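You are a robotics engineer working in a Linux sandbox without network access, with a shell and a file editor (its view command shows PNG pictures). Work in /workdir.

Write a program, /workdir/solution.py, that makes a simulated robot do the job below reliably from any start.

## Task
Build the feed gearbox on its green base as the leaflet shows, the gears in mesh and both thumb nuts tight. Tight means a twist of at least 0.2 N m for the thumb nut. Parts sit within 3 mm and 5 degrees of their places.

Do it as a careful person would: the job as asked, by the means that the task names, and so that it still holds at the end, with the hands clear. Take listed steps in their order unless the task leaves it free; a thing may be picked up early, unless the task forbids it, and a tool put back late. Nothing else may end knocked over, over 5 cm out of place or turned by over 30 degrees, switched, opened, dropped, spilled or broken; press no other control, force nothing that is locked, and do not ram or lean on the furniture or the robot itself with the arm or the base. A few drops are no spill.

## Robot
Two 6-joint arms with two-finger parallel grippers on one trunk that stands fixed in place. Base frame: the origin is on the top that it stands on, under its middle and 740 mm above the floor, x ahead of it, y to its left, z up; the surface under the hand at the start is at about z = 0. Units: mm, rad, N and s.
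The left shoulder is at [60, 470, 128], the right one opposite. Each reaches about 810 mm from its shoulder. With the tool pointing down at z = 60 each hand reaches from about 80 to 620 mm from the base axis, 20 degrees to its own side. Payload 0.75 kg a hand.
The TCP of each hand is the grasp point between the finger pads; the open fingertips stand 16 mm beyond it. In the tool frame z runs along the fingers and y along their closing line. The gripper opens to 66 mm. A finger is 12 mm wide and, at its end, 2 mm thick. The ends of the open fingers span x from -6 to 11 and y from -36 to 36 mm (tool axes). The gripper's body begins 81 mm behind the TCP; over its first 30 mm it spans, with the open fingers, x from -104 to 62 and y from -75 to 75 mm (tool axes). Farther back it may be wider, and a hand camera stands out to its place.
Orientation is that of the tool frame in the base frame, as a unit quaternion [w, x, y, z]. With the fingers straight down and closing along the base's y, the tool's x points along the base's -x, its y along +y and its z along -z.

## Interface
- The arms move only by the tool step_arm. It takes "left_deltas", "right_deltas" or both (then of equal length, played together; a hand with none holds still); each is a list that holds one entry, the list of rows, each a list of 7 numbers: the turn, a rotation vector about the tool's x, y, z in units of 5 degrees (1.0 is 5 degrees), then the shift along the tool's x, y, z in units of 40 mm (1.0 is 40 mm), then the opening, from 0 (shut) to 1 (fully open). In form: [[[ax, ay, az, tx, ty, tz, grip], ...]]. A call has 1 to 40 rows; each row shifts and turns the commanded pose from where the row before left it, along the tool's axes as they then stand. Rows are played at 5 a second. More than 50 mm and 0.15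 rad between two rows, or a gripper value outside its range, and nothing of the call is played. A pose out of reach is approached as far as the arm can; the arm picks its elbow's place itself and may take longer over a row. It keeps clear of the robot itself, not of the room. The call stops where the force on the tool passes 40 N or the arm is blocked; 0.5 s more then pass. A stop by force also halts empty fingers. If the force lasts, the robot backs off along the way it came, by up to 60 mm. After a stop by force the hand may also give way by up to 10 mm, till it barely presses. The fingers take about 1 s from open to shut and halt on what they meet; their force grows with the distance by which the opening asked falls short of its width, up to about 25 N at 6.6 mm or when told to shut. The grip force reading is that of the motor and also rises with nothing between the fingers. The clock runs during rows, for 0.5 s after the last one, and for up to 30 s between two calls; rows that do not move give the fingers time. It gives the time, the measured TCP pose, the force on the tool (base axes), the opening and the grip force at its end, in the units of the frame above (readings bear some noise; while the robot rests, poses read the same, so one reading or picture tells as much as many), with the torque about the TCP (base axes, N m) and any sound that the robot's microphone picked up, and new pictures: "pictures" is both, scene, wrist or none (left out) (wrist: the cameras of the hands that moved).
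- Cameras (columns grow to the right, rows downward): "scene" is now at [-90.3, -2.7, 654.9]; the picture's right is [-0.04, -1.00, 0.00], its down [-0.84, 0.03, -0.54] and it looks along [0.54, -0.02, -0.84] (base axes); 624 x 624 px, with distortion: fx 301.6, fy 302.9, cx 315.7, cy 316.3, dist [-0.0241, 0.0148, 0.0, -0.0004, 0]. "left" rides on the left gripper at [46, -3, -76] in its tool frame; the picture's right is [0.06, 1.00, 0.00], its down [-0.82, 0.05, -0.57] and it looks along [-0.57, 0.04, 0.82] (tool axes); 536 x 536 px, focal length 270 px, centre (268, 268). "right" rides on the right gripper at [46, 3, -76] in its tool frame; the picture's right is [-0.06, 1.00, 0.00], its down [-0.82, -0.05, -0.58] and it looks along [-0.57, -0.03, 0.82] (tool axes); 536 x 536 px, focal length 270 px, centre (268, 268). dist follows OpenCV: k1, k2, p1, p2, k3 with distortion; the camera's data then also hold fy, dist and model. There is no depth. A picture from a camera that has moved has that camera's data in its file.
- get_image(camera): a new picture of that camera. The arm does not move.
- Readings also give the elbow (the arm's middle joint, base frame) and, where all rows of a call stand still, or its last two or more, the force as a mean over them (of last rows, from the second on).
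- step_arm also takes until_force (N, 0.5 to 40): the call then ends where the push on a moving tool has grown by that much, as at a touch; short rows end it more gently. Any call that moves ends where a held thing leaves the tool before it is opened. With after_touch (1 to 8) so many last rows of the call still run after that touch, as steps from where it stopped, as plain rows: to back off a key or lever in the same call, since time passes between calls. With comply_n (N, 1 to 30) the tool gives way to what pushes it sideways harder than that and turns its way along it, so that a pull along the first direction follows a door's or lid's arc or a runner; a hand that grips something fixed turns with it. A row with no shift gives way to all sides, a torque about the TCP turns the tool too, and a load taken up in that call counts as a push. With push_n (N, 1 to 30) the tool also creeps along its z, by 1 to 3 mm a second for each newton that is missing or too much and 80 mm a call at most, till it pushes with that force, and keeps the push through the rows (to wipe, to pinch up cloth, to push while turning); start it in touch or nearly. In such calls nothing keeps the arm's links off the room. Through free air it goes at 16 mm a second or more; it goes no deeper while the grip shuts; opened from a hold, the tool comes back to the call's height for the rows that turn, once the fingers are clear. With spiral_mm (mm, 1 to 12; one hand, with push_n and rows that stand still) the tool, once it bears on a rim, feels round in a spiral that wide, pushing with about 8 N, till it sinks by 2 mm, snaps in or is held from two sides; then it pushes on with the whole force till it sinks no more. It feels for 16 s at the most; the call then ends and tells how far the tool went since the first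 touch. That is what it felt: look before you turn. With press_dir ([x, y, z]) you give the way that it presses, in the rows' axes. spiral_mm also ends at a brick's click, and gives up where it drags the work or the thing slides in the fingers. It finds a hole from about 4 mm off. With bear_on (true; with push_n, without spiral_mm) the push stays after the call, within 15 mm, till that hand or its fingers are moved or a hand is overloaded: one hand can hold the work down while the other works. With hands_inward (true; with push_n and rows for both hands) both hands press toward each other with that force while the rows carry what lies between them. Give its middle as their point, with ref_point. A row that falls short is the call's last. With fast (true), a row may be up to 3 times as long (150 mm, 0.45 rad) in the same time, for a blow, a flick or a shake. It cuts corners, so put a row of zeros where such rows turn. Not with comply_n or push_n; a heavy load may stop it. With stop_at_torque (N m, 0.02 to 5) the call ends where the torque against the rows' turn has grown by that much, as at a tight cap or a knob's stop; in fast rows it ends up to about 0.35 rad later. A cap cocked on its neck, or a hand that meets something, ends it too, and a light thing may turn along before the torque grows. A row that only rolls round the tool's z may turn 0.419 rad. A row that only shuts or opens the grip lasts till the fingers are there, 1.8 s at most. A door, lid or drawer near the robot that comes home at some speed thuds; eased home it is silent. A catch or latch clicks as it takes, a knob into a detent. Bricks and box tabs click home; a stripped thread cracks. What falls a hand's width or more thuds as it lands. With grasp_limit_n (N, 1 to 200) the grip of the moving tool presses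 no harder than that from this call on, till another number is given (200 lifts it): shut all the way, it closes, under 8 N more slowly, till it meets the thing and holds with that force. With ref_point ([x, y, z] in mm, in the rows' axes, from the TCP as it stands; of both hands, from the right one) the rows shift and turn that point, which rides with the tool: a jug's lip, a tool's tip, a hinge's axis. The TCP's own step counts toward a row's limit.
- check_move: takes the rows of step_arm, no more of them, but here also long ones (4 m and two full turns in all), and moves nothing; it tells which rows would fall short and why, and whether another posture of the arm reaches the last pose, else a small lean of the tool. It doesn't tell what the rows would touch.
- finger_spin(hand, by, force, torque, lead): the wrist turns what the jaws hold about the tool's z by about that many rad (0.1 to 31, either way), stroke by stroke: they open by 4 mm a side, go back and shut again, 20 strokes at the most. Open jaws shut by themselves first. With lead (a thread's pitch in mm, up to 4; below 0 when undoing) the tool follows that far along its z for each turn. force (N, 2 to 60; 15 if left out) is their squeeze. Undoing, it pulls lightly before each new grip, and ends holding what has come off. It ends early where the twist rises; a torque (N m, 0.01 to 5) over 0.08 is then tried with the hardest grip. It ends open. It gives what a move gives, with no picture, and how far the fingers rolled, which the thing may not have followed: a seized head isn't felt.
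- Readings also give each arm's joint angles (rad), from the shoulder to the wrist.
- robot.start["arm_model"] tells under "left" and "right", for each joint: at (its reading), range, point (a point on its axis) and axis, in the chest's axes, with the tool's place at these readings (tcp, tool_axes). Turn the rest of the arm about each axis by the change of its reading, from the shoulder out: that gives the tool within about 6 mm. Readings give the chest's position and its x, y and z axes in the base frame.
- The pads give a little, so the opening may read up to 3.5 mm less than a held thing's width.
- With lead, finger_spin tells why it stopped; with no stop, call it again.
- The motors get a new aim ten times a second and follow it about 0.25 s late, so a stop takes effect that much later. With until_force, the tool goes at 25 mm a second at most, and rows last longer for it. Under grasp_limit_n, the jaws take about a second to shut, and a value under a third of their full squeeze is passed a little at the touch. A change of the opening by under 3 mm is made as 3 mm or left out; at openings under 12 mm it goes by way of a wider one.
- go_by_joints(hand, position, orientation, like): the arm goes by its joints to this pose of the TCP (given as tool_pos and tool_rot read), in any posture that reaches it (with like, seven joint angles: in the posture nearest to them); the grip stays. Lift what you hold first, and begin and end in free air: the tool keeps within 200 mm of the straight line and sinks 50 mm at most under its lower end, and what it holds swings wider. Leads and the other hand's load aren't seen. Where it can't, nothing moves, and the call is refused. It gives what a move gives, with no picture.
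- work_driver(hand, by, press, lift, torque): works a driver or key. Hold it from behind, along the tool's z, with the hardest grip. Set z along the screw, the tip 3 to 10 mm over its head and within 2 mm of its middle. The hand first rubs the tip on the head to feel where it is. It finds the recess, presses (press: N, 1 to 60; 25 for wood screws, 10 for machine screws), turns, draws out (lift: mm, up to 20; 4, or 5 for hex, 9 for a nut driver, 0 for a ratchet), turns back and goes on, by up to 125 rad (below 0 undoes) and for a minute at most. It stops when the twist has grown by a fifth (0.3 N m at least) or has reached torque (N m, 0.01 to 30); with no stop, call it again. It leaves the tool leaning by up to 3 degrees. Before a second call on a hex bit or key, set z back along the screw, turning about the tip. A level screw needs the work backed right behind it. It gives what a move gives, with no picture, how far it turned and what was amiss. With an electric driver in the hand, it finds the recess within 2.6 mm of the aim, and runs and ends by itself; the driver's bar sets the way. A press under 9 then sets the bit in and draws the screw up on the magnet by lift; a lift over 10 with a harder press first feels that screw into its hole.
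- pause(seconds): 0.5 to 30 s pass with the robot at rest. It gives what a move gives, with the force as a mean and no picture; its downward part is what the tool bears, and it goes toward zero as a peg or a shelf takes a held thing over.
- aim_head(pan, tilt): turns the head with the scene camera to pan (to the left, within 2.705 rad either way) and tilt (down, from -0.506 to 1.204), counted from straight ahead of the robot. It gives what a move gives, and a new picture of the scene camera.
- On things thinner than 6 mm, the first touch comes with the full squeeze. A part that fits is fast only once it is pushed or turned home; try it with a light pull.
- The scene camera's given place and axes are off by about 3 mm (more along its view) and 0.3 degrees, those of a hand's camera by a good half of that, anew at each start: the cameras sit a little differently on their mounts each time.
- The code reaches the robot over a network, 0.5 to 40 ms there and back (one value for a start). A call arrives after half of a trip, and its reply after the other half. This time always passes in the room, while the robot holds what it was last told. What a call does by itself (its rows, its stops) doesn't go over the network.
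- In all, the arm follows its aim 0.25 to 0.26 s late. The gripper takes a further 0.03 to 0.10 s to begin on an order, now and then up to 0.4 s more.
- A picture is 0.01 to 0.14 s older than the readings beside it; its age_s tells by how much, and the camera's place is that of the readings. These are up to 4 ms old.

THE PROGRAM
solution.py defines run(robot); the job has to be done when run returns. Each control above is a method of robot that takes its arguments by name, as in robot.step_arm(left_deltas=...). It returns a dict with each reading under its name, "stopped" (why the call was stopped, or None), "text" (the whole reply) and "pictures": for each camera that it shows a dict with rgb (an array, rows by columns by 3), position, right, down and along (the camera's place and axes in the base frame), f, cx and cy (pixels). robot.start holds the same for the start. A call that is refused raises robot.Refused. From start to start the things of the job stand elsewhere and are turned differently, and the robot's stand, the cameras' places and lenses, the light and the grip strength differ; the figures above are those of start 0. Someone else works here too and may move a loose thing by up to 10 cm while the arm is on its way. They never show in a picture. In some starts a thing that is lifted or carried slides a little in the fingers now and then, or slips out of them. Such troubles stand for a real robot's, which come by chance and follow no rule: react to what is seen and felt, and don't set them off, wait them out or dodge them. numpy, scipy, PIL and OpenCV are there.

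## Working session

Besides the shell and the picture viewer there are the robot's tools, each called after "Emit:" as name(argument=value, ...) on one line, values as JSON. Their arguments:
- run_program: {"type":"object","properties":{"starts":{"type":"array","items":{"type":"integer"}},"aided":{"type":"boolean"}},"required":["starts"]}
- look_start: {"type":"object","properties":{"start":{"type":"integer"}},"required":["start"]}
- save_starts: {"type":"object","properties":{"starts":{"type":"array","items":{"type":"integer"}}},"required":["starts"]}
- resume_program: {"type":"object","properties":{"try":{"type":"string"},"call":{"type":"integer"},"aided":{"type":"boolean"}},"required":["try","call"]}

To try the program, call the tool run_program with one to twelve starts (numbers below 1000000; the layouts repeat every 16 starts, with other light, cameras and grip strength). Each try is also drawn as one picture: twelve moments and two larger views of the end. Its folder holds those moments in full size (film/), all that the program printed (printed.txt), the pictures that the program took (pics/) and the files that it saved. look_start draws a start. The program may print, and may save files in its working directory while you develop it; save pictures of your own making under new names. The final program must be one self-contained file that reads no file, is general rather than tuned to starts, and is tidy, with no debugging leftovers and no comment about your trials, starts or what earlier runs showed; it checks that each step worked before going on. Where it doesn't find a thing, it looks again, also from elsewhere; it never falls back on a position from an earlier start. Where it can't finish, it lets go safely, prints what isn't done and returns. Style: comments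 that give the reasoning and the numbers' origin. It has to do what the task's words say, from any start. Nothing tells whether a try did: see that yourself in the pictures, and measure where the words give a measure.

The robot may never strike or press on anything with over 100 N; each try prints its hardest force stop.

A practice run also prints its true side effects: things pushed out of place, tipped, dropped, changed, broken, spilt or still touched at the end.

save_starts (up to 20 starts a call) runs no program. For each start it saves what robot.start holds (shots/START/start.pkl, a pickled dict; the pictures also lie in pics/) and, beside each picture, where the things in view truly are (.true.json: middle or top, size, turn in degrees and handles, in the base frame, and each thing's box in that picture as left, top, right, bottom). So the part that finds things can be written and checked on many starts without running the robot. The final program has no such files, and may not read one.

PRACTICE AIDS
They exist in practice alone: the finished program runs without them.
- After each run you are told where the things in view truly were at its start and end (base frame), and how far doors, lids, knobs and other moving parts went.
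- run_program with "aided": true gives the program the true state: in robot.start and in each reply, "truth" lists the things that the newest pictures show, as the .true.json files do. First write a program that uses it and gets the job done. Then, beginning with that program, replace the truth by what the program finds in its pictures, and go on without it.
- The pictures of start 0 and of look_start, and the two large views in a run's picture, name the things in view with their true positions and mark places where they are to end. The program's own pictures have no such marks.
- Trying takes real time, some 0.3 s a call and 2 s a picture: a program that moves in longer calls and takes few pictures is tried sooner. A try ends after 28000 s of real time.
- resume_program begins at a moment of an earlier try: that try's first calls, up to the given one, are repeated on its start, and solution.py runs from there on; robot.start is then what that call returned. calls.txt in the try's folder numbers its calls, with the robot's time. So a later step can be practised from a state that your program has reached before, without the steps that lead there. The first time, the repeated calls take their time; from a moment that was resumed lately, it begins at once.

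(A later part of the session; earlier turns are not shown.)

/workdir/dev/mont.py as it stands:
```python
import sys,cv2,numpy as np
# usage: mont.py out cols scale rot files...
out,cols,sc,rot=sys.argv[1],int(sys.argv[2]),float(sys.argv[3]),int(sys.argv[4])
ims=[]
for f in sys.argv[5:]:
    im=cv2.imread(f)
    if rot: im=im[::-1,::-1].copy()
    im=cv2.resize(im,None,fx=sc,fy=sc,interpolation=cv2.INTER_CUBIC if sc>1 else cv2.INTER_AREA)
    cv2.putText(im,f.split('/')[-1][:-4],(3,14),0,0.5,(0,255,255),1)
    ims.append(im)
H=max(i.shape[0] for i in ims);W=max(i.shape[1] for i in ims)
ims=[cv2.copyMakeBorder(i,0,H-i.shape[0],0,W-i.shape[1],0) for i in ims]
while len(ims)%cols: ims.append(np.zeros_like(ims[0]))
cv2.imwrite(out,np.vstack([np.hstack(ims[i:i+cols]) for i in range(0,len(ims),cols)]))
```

```bash
cd /workdir; ls; ls src dev runs; cat src/p1_geometry.py
```

```text
dev
pics
runs
shots
solution.py
src
start0
dev:
__pycache__
ev.py
lib.py
mont.py
xl.py

runs:
002_start0
003_start1
004_start1
005_start1
005_start10
005_start4
005_start7
006_start1
007_start1

src:
p1_geometry.py
p2_vision.py
import itertools

import cv2
import numpy as np
from scipy import ndimage
from scipy.spatial.transform import Rotation

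# ======================================================================================
# Poses: 4 x 4 matrices in mm. A small change is six numbers: shift, then rotation vector.
# ======================================================================================

DEG = np.pi / 180
UP = np.array([0.0, 0.0, 1.0])


def turn(vector):
    return cv2.Rodrigues(np.asarray(vector, float))[0]


def turn_vector(matrix):
    return Rotation.from_matrix(matrix).as_rotvec()


def pose(position=(0, 0, 0), axes=None):
    result = np.eye(4)
    result[:3, 3] = position
    if axes is not None:
        result[:3, :3] = axes
    return result


def upright(position, yaw=0.0):
    return pose(position, turn([0, 0, yaw]))


def inverse(frame):
    return pose(-frame[:3, :3].T @ frame[:3, 3], frame[:3, :3].T)


def carry(frame, points):
    return np.asarray(points, float) @ frame[:3, :3].T + frame[:3, 3]


def shifted(frame, shift):
    return pose(frame[:3, 3] + shift, frame[:3, :3])


def changed(frame, change, pivot=None):
    """The frame after a small change, which turns it about the pivot (its origin if none)."""
    pivot = frame[:3, 3] if pivot is None else pivot
    spin = turn(change[3:])
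    return pose(pivot + spin @ (frame[:3, 3] - pivot) + change[:3], spin @ frame[:3, :3])


def change_between(start, end, pivot=None):
    pivot = start[:3, 3] if pivot is None else pivot
    spin = end[:3, :3] @ start[:3, :3].T
    return np.r_[end[:3, 3] - pivot - spin @ (start[:3, 3] - pivot), turn_vector(spin)]


def square_axes(matrix):
    """The rotation nearest to a matrix whose entries were rounded."""
    left, _, right = np.linalg.svd(np.asarray(matrix, float))
    return left @ right


def unit(vector):
    return vector / np.maximum(np.linalg.norm(vector, axis=-1, keepdims=True), 1e-9)


def swing(start, end):
    """The shortest rotation that takes one direction to another."""
    axis = np.cross(unit(start), unit(end))
    return turn(unit(axis) * np.arctan2(np.linalg.norm(axis), unit(start) @ unit(end)))


def yaw_of(frame):
    return np.arctan2(frame[1, 0], frame[0, 0])


def lean_of(frame):
    return np.arccos(np.clip(frame[2, 2], -1, 1))


def wrap(angle, period=2 * np.pi):
    return (angle + period / 2) % period - period / 2


def heading(angle):
    return np.array([np.cos(angle), np.sin(angle), 0.0])


def hand_axes(yaw, tilt=0.0):
    """Fingers down, the hand camera looking along the yaw, the fingertips tilted that way."""
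    return turn([0, 0, yaw]) @ turn([0, -tilt, 0]) @ np.diag([-1.0, 1.0, -1.0])


def spread(shift, angle, axes=None):
    """Covariance of a small change from its standard deviations (mm, degrees) along axes."""
    sigma = np.r_[np.broadcast_to(shift, 3), np.broadcast_to(angle, 3) * DEG]
    both = np.kron(np.eye(2), np.eye(3) if axes is None else axes)
    return both @ np.diag(sigma ** 2) @ both.T


# ======================================================================================
# Shapes: the edges that a camera sees of a thing, and the solids that hide or obstruct.
# Each stands on z = 0 of its own frame. Sizes were measured in hand-camera pictures.
# ======================================================================================

class Shape:
    def __init__(self, teeth=0):
        self.points = np.zeros((0, 3))
        self.tangents = np.zeros((0, 3))
        self.barrels = []   # x, y, radius, bottom, top: their outline depends on the view
        self.rounds = []    # x, y, core radius, outer radius, bottom, top
        self.boxes = []     # x, y, half length in x, in y, bottom, top
        self.teeth = teeth

    def edge(self, points, tangents):
        self.points = np.vstack([self.points, points])
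        self.tangents = np.vstack([self.tangents, unit(np.asarray(tangents, float))])
        return self

    def line(self, start, end, step=4.0):
        start, end = np.array(start, float), np.array(end, float)
        count = max(1, round(np.linalg.norm(end - start) / step))
        along = (np.arange(count)[:, None] + 0.5) / count
        return self.edge(start + along * (end - start), np.tile(end - start, (count, 1)))

    def ring(self, radius, z, x=0.0, y=0.0, first=0.0, sweep=2 * np.pi, step=1.6):
        count = max(3, round(radius * sweep / step))
        angle = first + (np.arange(count) + 0.5) * sweep / count
        cos, sin = np.cos(angle), np.sin(angle)
        return self.edge(np.c_[x + radius * cos, y + radius * sin, np.full(count, z)],
                         np.c_[-sin, cos, np.zeros(count)])

    def barrel(self, radius, bottom, top, x=0.0, y=0.0):
        self.barrels.append((x, y, radius, bottom, top))
        self.rounds.append((x, y, radius, radius, bottom, top))
        return self

    def cylinder(self, radius, bottom, top, x=0.0, y=0.0):
        return self.barrel(radius, bottom, top, x, y).ring(radius, top, x, y).ring(radius, bottom, x, y)

    def outline(self, half_x, half_y, corner, z, step=4.0):
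        """A rectangle with round corners."""
        x, y = half_x - corner, half_y - corner
        for k, (side_x, side_y) in enumerate([(1, 1), (-1, 1), (-1, -1), (1, -1)]):
            self.ring(corner, z, side_x * x, side_y * y, k * np.pi / 2, np.pi / 2, 3.0)
        for side in (-1, 1):
            self.line([side * half_x, -y, z], [side * half_x, y, z], step)
            self.line([-x, side * half_y, z], [x, side * half_y, z], step)
        return self

    def box(self, half_x, half_y, bottom, top, x=0.0, y=0.0):
        self.boxes.append((x, y, half_x, half_y, bottom, top))
        return self

    def wheel(self, teeth, bottom, top, profile=None):
        """A spur wheel of module 2 (pitch radius = teeth, in mm) with a tooth on +x."""
        root, thick, middle, thin, tip = profile or TOOTH
        flank = np.array([[teeth + root, thick, top], [teeth, middle, top], [teeth + tip, thin, top]])
        for k in range(teeth):
            spin = turn([0, 0, 2 * np.pi * k / teeth]).T
            for side in (1, -1):
                corners = flank * [1, side, 1] @ spin
                self.edge((corners[1:] + corners[:-1]) / 2, corners[1:] - corners[:-1])
            self.ring(teeth + root, top, first=2 * np.pi * (k + 0.35) / teeth,
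                      sweep=0.6 * np.pi / teeth)
            self.points, self.tangents = self.points[:-1], self.tangents[:-1]
        self.rounds.append((0, 0, teeth + root, teeth + 2, bottom, top))
        return self

    def edges(self, eye):
        """Points and tangents of all edges, for a camera at this place in the shape's frame."""
        points, tangents = [self.points], [self.tangents]
        for x, y, radius, bottom, top in self.barrels:
            distance = np.hypot(eye[0] - x, eye[1] - y)
            if distance < 1.3 * radius:
                continue
            count = max(2, round((top - bottom) * distance / np.linalg.norm(eye - [x, y, top]) / 1.6))
            heights = bottom + (top - bottom) * (np.arange(count)[:, None] + 0.5) / count
            for side in (-1, 1):
                angle = np.arctan2(eye[1] - y, eye[0] - x) + side * np.arccos(radius / distance)
                points.append([x, y, 0] + radius * heading(angle) + heights * UP)
                tangents.append(np.tile(UP, (count, 1)))
        return np.vstack(points), np.vstack(tangents)

    def hides(self, points, eye, margin):
        """Which points the solids hide from the eye. The margin widens them; a shape that is
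        tested against its own edges gets a negative one, and then teeth do not count."""
        ray = eye - points
        ray[np.abs(ray) < 1e-6] = 1e-6
        hidden = np.zeros(len(points), bool)

        def span(axis, low, high):
            ends = (np.array([[low], [high]]) - points[:, axis]) / ray[:, axis]
            return np.maximum(ends.min(0), 0), np.minimum(ends.max(0), 1)

        for x, y, core, outer, bottom, top in self.rounds:
            enter, leave = span(2, bottom + 0.3, top - 0.3)
            offset, flat = points[:, :2] - [x, y], ray[:, :2]
            nearest = np.clip(-(offset * flat).sum(1) / (flat ** 2).sum(1), enter, leave)
            miss = np.linalg.norm(offset + nearest[:, None] * flat, axis=1)
            hidden |= (enter < leave) & (miss < (core if margin < 0 else outer) + margin)
        for x, y, half_x, half_y, bottom, top in self.boxes:
            spans = np.array([span(0, x - half_x - margin, x + half_x + margin),
                              span(1, y - half_y - margin, y + half_y + margin),
                              span(2, bottom + 0.3, top - 0.3)])
            hidden |= spans[:, 0].max(0) < spans[:, 1].min(0)
        return hidden

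    def distance(self, points):
        """Distance from each point to the nearest solid, negative inside."""
        nearest = np.full(len(points), np.inf)
        for solid, is_round in [(s, True) for s in self.rounds] + [(s, False) for s in self.boxes]:
            x, y, first, second, bottom, top = solid
            offset = points[:, :2] - [x, y]
            sideways = (np.linalg.norm(offset, axis=1, keepdims=True) - second if is_round
                        else np.abs(offset) - [first, second])
            beyond = np.c_[sideways, np.abs(points[:, 2] - (bottom + top) / 2) - (top - bottom) / 2]
            nearest = np.minimum(nearest, np.linalg.norm(np.maximum(beyond, 0), axis=1)
                                 + np.minimum(beyond.max(1), 0))
        return nearest


# A tooth: root circle and tip from the pitch circle, half thickness at root, pitch and tip.
TOOTH = (-2.5, 1.6, 1.3, 0.5, 2.0)
```

```bash
cd /workdir; cat src/p2_vision.py; cat dev/lib.py; cat dev/xl.py
```

```text
# ======================================================================================
# Pictures: a shape is found by sliding its projected edges over the picture, and then
# measured by moving its pose until those edges lie on the picture's.
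# ======================================================================================

class View:
    """A picture with the pose of its camera."""

    def __init__(self, picture, camera=None):
        self.rgb = np.asarray(picture["rgb"])[..., :3].astype(np.float32)
        self.size = np.array(self.rgb.shape[1::-1])
        self.focal = np.array([picture["f"], picture.get("fy") or picture["f"]])
        self.centre = np.array([picture["cx"], picture["cy"]]) - 0.5
        self.dist = picture.get("dist")
        self.camera = camera if camera is not None else pose(
            picture["position"], square_axes(np.transpose([picture[k] for k in ("right", "down", "along")])))
        self.blind = np.zeros(self.rgb.shape[:2], bool)
        # The root evens out the contrast of dark and bright parts; the scale undoes exposure.
        level = np.sqrt(self.rgb * (150 / max(np.percentile(self.rgb.max(2), 80), 30)) + 8)
        red, green, blue = cv2.split(cv2.GaussianBlur(level, (0, 0), 0.8))
        self.layers = cv2.merge([(red + green + blue) / 3, 1.5 * (red - green), green - blue])
        across, down = (cv2.Sobel(self.layers, cv2.CV_32F, k, 1 - k, scale=1 / 8) for k in (1, 0))
        xx, yy, xy = (across ** 2).sum(2), (down ** 2).sum(2), (across * down).sum(2)
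        # Gradients under `faint` are grain and wood figure. Above it only their direction
        # counts, stored as cosine and sine of twice the angle, as the sign is not known.
        self.faint = 0.08 + 1.5 * np.sqrt(np.percentile(xx + yy, 40))
        self.directions = cv2.merge([xx - yy, 2 * xy]) / (xx + yy + self.faint ** 2)[..., None]

    def project(self, points):
        local = carry(inverse(self.camera), points)
        flat = local[..., :2] / np.maximum(local[..., 2:], 1.0)
        if self.dist is not None:
            k1, k2, p1, p2, k3 = self.dist
            x, y = flat[..., 0], flat[..., 1]
            r2 = np.minimum(x * x + y * y, 4.0)
            radial = 1 + r2 * (k1 + r2 * (k2 + r2 * k3))
            flat = np.stack([x * radial + 2 * p1 * x * y + p2 * (r2 + 2 * x * x),
                             y * radial + 2 * p2 * x * y + p1 * (r2 + 2 * y * y)], -1)
        return flat * self.focal + self.centre

    def on_level(self, pixels, z):
        """Where the rays of these pixels meet the level z."""
        flat = (np.asarray(pixels, float) - self.centre) / self.focal
        if self.dist is not None:
            flat = cv2.undistortPoints(flat.reshape(-1, 1, 2), np.eye(3),
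                                       np.array(self.dist, float)).reshape(flat.shape)
        rays = np.concatenate([flat, np.ones_like(flat[..., :1])], -1) @ self.camera[:3, :3].T
        return self.camera[:3, 3] + rays * (z - self.camera[2, 3]) / np.minimum(rays[..., 2:], -1e-3)

    def shows(self, pixels):
        inside = ((pixels > 4) & (pixels < self.size - 5)).all(-1)
        index = np.clip(np.round(pixels), 0, self.size - 1).astype(int)
        return inside & ~self.blind[index[..., 1], index[..., 0]]

    def sample(self, image, pixels):
        grid = np.asarray(pixels, np.float32).reshape(len(pixels), -1, 2)
        values = cv2.remap(image, grid, None, cv2.INTER_LINEAR, borderMode=cv2.BORDER_REPLICATE)
        return values.reshape(np.shape(pixels)[:-1] + image.shape[2:])

    def visible_edges(self, shape, frame, others=(), masked=True):
        """The shape's edges in sight, in its own frame. `others` are (shape, pose) pairs."""
        eye = self.camera[:3, 3]
        points, tangents = shape.edges(carry(inverse(frame), eye))
        keep = ~shape.hides(points, carry(inverse(frame), eye), -0.4)
        world = carry(frame, points)
        for other, place in others:
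            keep &= ~other.hides(carry(inverse(place), world), carry(inverse(place), eye), 1.0)
        if masked:
            keep &= self.shows(self.project(world))
        return points[keep], tangents[keep]

    def normals(self, frame, points, tangents):
        pixels = self.project(carry(frame, points))
        along = unit(self.project(carry(frame, points + 0.1 * tangents)) - pixels)
        return pixels, np.c_[along[:, 1], -along[:, 0]]

    def agreement(self, frame, points, tangents):
        """How well these edges are borne out: 1 where all are sharp, about 0 on clutter."""
        if len(points) < 8:
            return 0.0
        pixels, normals = self.normals(frame, points, tangents)
        return float((self.sample(self.directions, pixels) * doubled(normals)).sum(1).mean())

    def slide(self, shape, frame, reach, others=()):
        """The best level shift of the pose within `reach` mm, as (agreement, pose)."""
        points, tangents = self.visible_edges(shape, frame, others, masked=False)
        if len(points) < 8:
            return 0.0, frame
        anchor = carry(frame, points.mean(0))
        span = int(np.clip(reach * self.focal[0] / np.linalg.norm(anchor - self.camera[:3, 3]), 1, 70))
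        pixels, normals = self.normals(frame, points, tangents)
        field, seen = self.padded_field()
        total, count = np.zeros((2, 2 * span + 1, 2 * span + 1), np.float32)
        inside = ((pixels > -span) & (pixels < self.size + span - 1)).all(1)
        corners = np.round(pixels[inside]).astype(int) + 140 - span
        for (x, y), (cos, sin) in zip(corners, doubled(normals[inside]).astype(np.float32)):
            window = np.s_[y:y + 2 * span + 1, x:x + 2 * span + 1]
            total += cos * field[0][window] + sin * field[1][window]
            count += seen[window]
        # A thing that is mostly out of sight must not win on a few lucky edges.
        total /= np.maximum(count, 0.5 * len(points))
        y, x = np.unravel_index(total.argmax(), total.shape)
        found = self.on_level(self.project(anchor) + [x - span, y - span], anchor[2])
        return float(total[y, x]), shifted(frame, found - anchor)

    def padded_field(self):
        if not hasattr(self, "field"):
            soft = cv2.GaussianBlur(self.directions, (0, 0), 0.8) * ~self.blind[..., None]
            self.field = ([np.pad(soft[..., k], 140) for k in (0, 1)],
                          np.pad((~self.blind).astype(np.float32), 140))
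        return self.field

    def nearest_edges(self, pixels, normals, reach):
        """Offset along each normal to the most likely edge, and how clear that edge is."""
        steps = np.arange(-np.ceil(reach) - 1.5, np.ceil(reach) + 1.6, 0.5)
        values = self.sample(self.layers, pixels[:, None] + steps[:, None] * normals[:, None])
        slope = np.linalg.norm(values[:, 4:] - values[:, :-4], axis=2) / 2
        steps = steps[3:-3]
        before, peak, after = slope[:, :-2], slope[:, 1:-1], slope[:, 2:]
        clear = peak / (peak + 1.5 * self.faint) * ((peak >= before) & (peak > after))
        best = (clear * np.exp(-0.7 * (steps / reach) ** 2)).argmax(1)
        before, peak, after, clear = (a[np.arange(len(best)), best] for a in (before, peak, after, clear))
        fraction = 0.25 * (before - after) / np.minimum(before - 2 * peak + after, -1e-6)
        offsets = steps[best] + np.clip(fraction, -0.25, 0.25)
        aligned = (self.sample(self.directions, pixels + offsets[:, None] * normals) * doubled(normals)).sum(1)
        return offsets, (clear > 0) * np.clip(aligned, 0, 1)

    def fit(self, shape, start, doubt, others=(), expected=None, pivot=None, reaches=(4, 3, 2, 1.5, 1.5)):
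        """Refines a pose. `doubt` is the covariance of the expected pose, about the pivot."""
        expected = start if expected is None else expected
        pivot = expected[:3, 3] if pivot is None else pivot
        stiffness = np.linalg.inv(doubt)
        frame, weight = start, np.zeros((6, 6))
        for reach in reaches:
            points, tangents = self.visible_edges(shape, frame, others)
            if len(points) < 8:
                return Sighting(frame, 0.0, 0, weight)
            pixels, normals = self.normals(frame, points, tangents)
            offsets, trust = self.nearest_edges(pixels, normals, reach)
            world = carry(frame, points)
            slopes = np.stack([((self.project(world + 0.01 * axis) - pixels) * normals).sum(1) / 0.01
                               for axis in np.eye(3)], 1)
            slopes = np.c_[slopes, np.cross(world - pivot, slopes)]
            away, change = change_between(expected, frame, pivot), np.zeros(6)
            for _ in range(3):
                # Neighbouring samples share their errors, so each counts as good to 0.7 px only.
                weights = trust / (1 + ((offsets - slopes @ change) / (0.3 * reach)) ** 2) / 0.7 ** 2
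                weight = slopes.T @ (weights[:, None] * slopes)
                change = np.linalg.solve(weight + stiffness, slopes.T @ (weights * offsets) - stiffness @ away)
            frame = changed(frame, change, pivot)
        return Sighting(frame, self.agreement(frame, points, tangents), len(points), weight)


class Sighting:
    """A measured pose, the agreement of its edges, their number and their information matrix."""

    def __init__(self, frame, score, count, weight):
        self.pose, self.score, self.count, self.weight = frame, score, count, weight


def doubled(normals):
    return np.c_[normals[:, 0] ** 2 - normals[:, 1] ** 2, 2 * normals[:, 0] * normals[:, 1]]
import glob,pickle,json,sys,os,time
for _f in sorted(glob.glob('/workdir/src/p*.py')): exec(compile(open(_f).read(),_f,'exec'))
np.set_printoptions(precision=2,suppress=True,linewidth=170)
def draw(view,items,centre=None,half=100,sc=3,gamma=.7,flip=True):
    im=np.clip((view.rgb[...,::-1]/255.)**gamma*270,0,255).astype(np.uint8)
    im=cv2.resize(im,None,fx=sc,fy=sc,interpolation=cv2.INTER_CUBIC); 
    cols=[(255,0,255),(0,255,0),(255,255,0),(0,0,255)]
    for k,it in enumerate(items):
        sh,fr=it[:2]; P,T=view.visible_edges(sh,fr,it[2] if len(it)>2 else ())
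        for u in (view.project(carry(fr,P))+.5)*sc-.5: cv2.circle(im,(int(round(u[0])),int(round(u[1]))),1,cols[k%4],-1)
    if centre is not None:
        u=np.clip(view.project(np.array(centre,float)),half,view.size-half).astype(int); im=im[(u[1]-half)*sc:(u[1]+half)*sc,(u[0]-half)*sc:(u[0]+half)*sc]
    return im[::-1,::-1].copy() if flip else im
def sheet(ims,cols,out='/tmp/m.png'):
    ims=list(ims)
    while len(ims)%cols: ims.append(ims[0]*0)
    cv2.imwrite(out,np.vstack([np.hstack(ims[i:i+cols]) for i in range(0,len(ims),cols)]))
def label(im,t,y=14): cv2.putText(im,t,(3,y),0,.5,(0,0,0),3); cv2.putText(im,t,(3,y),0,.5,(0,255,255),1); return im
def q2R(q): return Rotation.from_quat([q[1],q[2],q[3],q[0]]).as_matrix()
"""experiment helpers"""
import numpy as np, pickle, time
from scipy.spatial.transform import Rotation as Rot
np.set_printoptions(precision=2,suppress=True,linewidth=170)
def q2R(q): return Rot.from_quat([q[1],q[2],q[3],q[0]]).as_matrix()
def rv(v): return Rot.from_rotvec(v).as_matrix()
def lg(R): return Rot.from_matrix(R).as_rotvec()
DOWN=np.diag([-1.,1,-1])
def Rz(a): return rv([0,0,np.radians(a)])
def ori(yaw,tilt=0): return Rz(yaw)@rv([0,-np.radians(tilt),0])@DOWN
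J=[0,1,3,4,5,6]
class Kin:
    def __init__(s,m,chest):
        s.at=np.array(m['at'])[J]; s.pt=np.array(m['point'])[J]+chest; s.ax=np.array(m['axis'])[J]
        s.ax/=np.linalg.norm(s.ax,axis=1)[:,None]
        s.p=np.array(m['tcp'])+chest; U,_,V=np.linalg.svd(np.array(m['tool_axes']).T); s.R=U@V
    def fk(s,q,full=False):
        R=np.eye(3);t=np.zeros(3);P=[];A=[]
        for i in range(6):
            P.append(R@s.pt[i]+t);A.append(R@s.ax[i])
            Ri=rv(s.ax[i]*(q[i]-s.at[i])); t=t+R@(s.pt[i]-Ri@s.pt[i]); R=R@Ri
        if full: return R@s.p+t,R@s.R,np.array(P),np.array(A)
        return R@s.p+t,R@s.R
    def jac(s,q):
        p,R,P,A=s.fk(q,True); return p,R,np.vstack([np.cross(A,p-P).T,A.T])
    def ik(s,p,R,q):
        q=np.array(q,float)
        for _ in range(40):
            p0,R0,Jm=s.jac(q); e=np.r_[p-p0,200*lg(R@R0.T)]; Jm[3:]*=200
            d=np.linalg.solve(Jm.T@Jm+1e-0*np.eye(6),Jm.T@e); d*=min(1,0.3/(np.abs(d).max()+1e-12)); q+=d
            if np.abs(d).max()<1e-7: break
        return q
def rows_to(p0,R0,p1,R1,g,step=40,astep=0.13,n=1):
    r=lg(R0.T@R1)
    n=int(max(n,np.ceil(np.linalg.norm(p1-p0)/step),np.ceil(np.linalg.norm(r)/astep)))
    rows=[];R=R0
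    for i in range(n):
        d=R.T@(p1-p0)/n
        rows.append([*(r/n/np.radians(5)),*(d/40),g]); R=R@rv(r/n)
    return [[float(x) for x in r] for r in rows]
class X:
    def __init__(s,robot):
        s.rb=robot;s.r=robot.start;s.log=[];s.t0=time.time()
        s.kin={h:Kin(s.r['arm_model'][h],np.array([0,0,128.])) for h in('left','right')}
        s.cmd={h:s.pose(h) for h in s.kin}; s.g={h:1. for h in s.kin}
        s.rec('start',None)
    def pose(s,h): return np.array(s.r[h+'_tool_pos']),q2R(s.r[h+'_tool_rot'])
    def q(s,h): return np.array(s.r[h+'_joint angles'])[J]
    def rec(s,tag,h): s.log.append(dict(tag=tag,h=h,r=s.r,cmd=dict(s.cmd),t=time.time()-s.t0))
    def path(s,h,poses,tag='',still=0,step=40,n=1,**kw):
        rows=[];p0,R0=s.cmd[h]
        for p,R in poses:
            p=np.array(p,float);rows+=rows_to(p0,R0,p,R,s.g[h],step=step,n=n);p0,R0=p,R
        rows+=[[0,0,0,0,0,0,s.g[h]]]*still
        while len(rows)>40:
            s.r=s.rb.step_arm(**{h+'_deltas':[rows[:40]]});rows=rows[40:]
        s.r=s.rb.step_arm(**{h+'_deltas':[rows]},**kw); s.cmd[h]=(p0,R0); s.rec(tag,h)
        if s.r['stopped']: print('STOP',s.r['stopped'])
        return s.r
    def go(s,h,p,R,tag='',**kw): return s.path(h,[(p,R)],tag,**kw)
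    def save(s): pickle.dump(s.log,open('log.pkl','wb')); print('real',time.time()-s.t0)
```

View /workdir/start0/pics/000_scene.png

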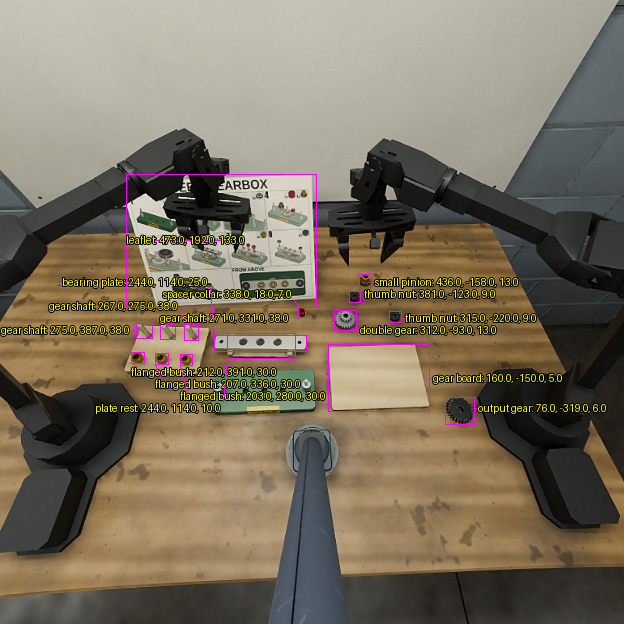

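```bash
cd /workdir; cat shots/1/pics/000_scene.true.json | python3 -c "
import json,sys
d=json.load(sys.stdin)
print(type(d))
for t in (d if isinstance(d,list) else d.items()): print(t)
"; ls runs/007_start1 runs/007_start1/pics | head -40; python3 dev/mont.py /tmp/m.png 4 0.75 1 $(ls runs/007_start1/pics/*_right.png runs/007_start1/pics/*_left.png | grep -v 000_)
```

```text
<class 'dict'>
('time_s', 0.0)
('things', [{'name': 'gear shaft', 'centre': [120.0, 312.0, 38.0], 'size': [12.0, 12.0, 68.0], 'yaw': -63.0, 'tilt': 0, 'foot_top_z': [4.0, 72.0], 'box': [168, 367, 183, 379]}, {'name': 'flanged bush', 'centre': [64.0, 282.0, 30.0], 'size': [23.0, 23.0, 20.0], 'yaw': -63.0, 'tilt': 0, 'foot_top_z': [20.0, 40.0], 'box': [180, 392, 193, 403]}, {'name': 'gear shaft', 'centre': [146.0, 262.0, 38.0], 'size': [12.0, 12.0, 68.0], 'yaw': -63.0, 'tilt': 0, 'foot_top_z': [4.0, 72.0], 'box': [191, 355, 205, 368]}, {'name': 'flanged bush', 'centre': [89.0, 232.0, 30.0], 'size': [23.0, 23.0, 20.0], 'yaw': -63.0, 'tilt': 0, 'foot_top_z': [20.0, 40.0], 'box': [203, 379, 215, 390]}, {'name': 'gear shaft', 'centre': [172.0, 212.0, 38.0], 'size': [12.0, 12.0, 68.0], 'yaw': -63.0, 'tilt': 0, 'foot_top_z': [4.0, 72.0], 'box': [214, 343, 226, 356]}, {'name': 'flanged bush', 'centre': [115.0, 183.0, 30.0], 'size': [23.0, 23.0, 20.0], 'yaw': -63.0, 'tilt': 0, 'foot_top_z': [20.0, 40.0], 'box': [226, 367, 237, 378]}, {'name': 'small pinion', 'centre': [315.0, -76.0, 13.0], 'size': [32.0, 31.0, 26.0], 'yaw': 118.0, 'tilt': 0, 'foot_top_z': [0.0, 26.0], 'box': [325, 294, 335, 307]}, {'name': 'double gear', 'centre': [87.0, -241.0, 13.0], 'size': [56.0, 56.0, 26.0], 'yaw': 165.0, 'tilt': 0, 'foot_top_z': [0.0, 26.0], 'box': [393, 363, 418, 386]}, {'name': 'spacer collar', 'centre': [201.0, -403.0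, 7.0], 'size': [19.0, 19.0, 14.0], 'yaw': -177.0, 'tilt': 0, 'foot_top_z': [0.0, 14.0], 'box': [448, 324, 458, 333]}, {'name': 'output gear', 'centre': [384.0, -289.0, 6.0], 'size': [56.0, 56.0, 12.0], 'yaw': 33.0, 'tilt': 0, 'foot_top_z': [0.0, 12.0], 'box': [388, 269, 407, 286]}, {'name': 'bearing plate', 'centre': [359.0, 88.0, 25.0], 'size': [214.0, 36.0, 10.0], 'yaw': -113.0, 'tilt': 0, 'foot_top_z': [20.0, 30.0], 'box': [236, 274, 308, 304]}, {'name': 'thumb nut', 'centre': [280.0, -209.0, 19.0], 'size': [27.0, 27.0, 17.0], 'yaw': 171.0, 'tilt': 0, 'foot_top_z': [10.0, 27.0], 'box': [373, 300, 385, 311]}, {'name': 'thumb nut', 'centre': [246.0, -318.0, 19.0], 'size': [27.0, 27.0, 17.0], 'yaw': -70.0, 'tilt': 0, 'foot_top_z': [10.0, 27.0], 'box': [415, 308, 426, 319]}, {'name': 'plate rest', 'centre': [359.0, 88.0, 10.0], 'size': [160.0, 56.0, 20.0], 'yaw': -113.0, 'tilt': 0, 'foot_top_z': [0.0, 20.0], 'box': [244, 276, 300, 308]}, {'name': 'gear board', 'centre': [271.0, -253.0, 5.0], 'size': [210.0, 150.0, 10.0], 'yaw': -92.0, 'tilt': 0, 'foot_top_z': [0.0, 10.0], 'box': [354, 287, 437, 337]}, {'name': 'gearbox base', 'centre': [230.0, 0.0, 35.0], 'size': [220.0, 90.0, 69.0], 'yaw': -90.0, 'tilt': 0, 'foot_top_z': [0.0, 69.0], 'box': [264, 310, 348, 348]}])
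runs/007_start1:
calls.txt
film
film.png
log.pkl
pics
printed.txt
solution.py

runs/007_start1/pics:
000_left.json
000_left.png
000_right.json
000_right.png
000_scene.json
000_scene.png
002_right.json
002_right.png
003_right.json
003_right.png
005_right.json
005_right.png
006_right.json
006_right.png
008_right.json
008_right.png
009_right.json
009_right.png
011_right.json
011_right.png
012_right.json
012_right.png
014_right.json
014_right.png
015_right.json
015_right.png
018_left.json
018_left.png
020_left.json
020_left.png
```

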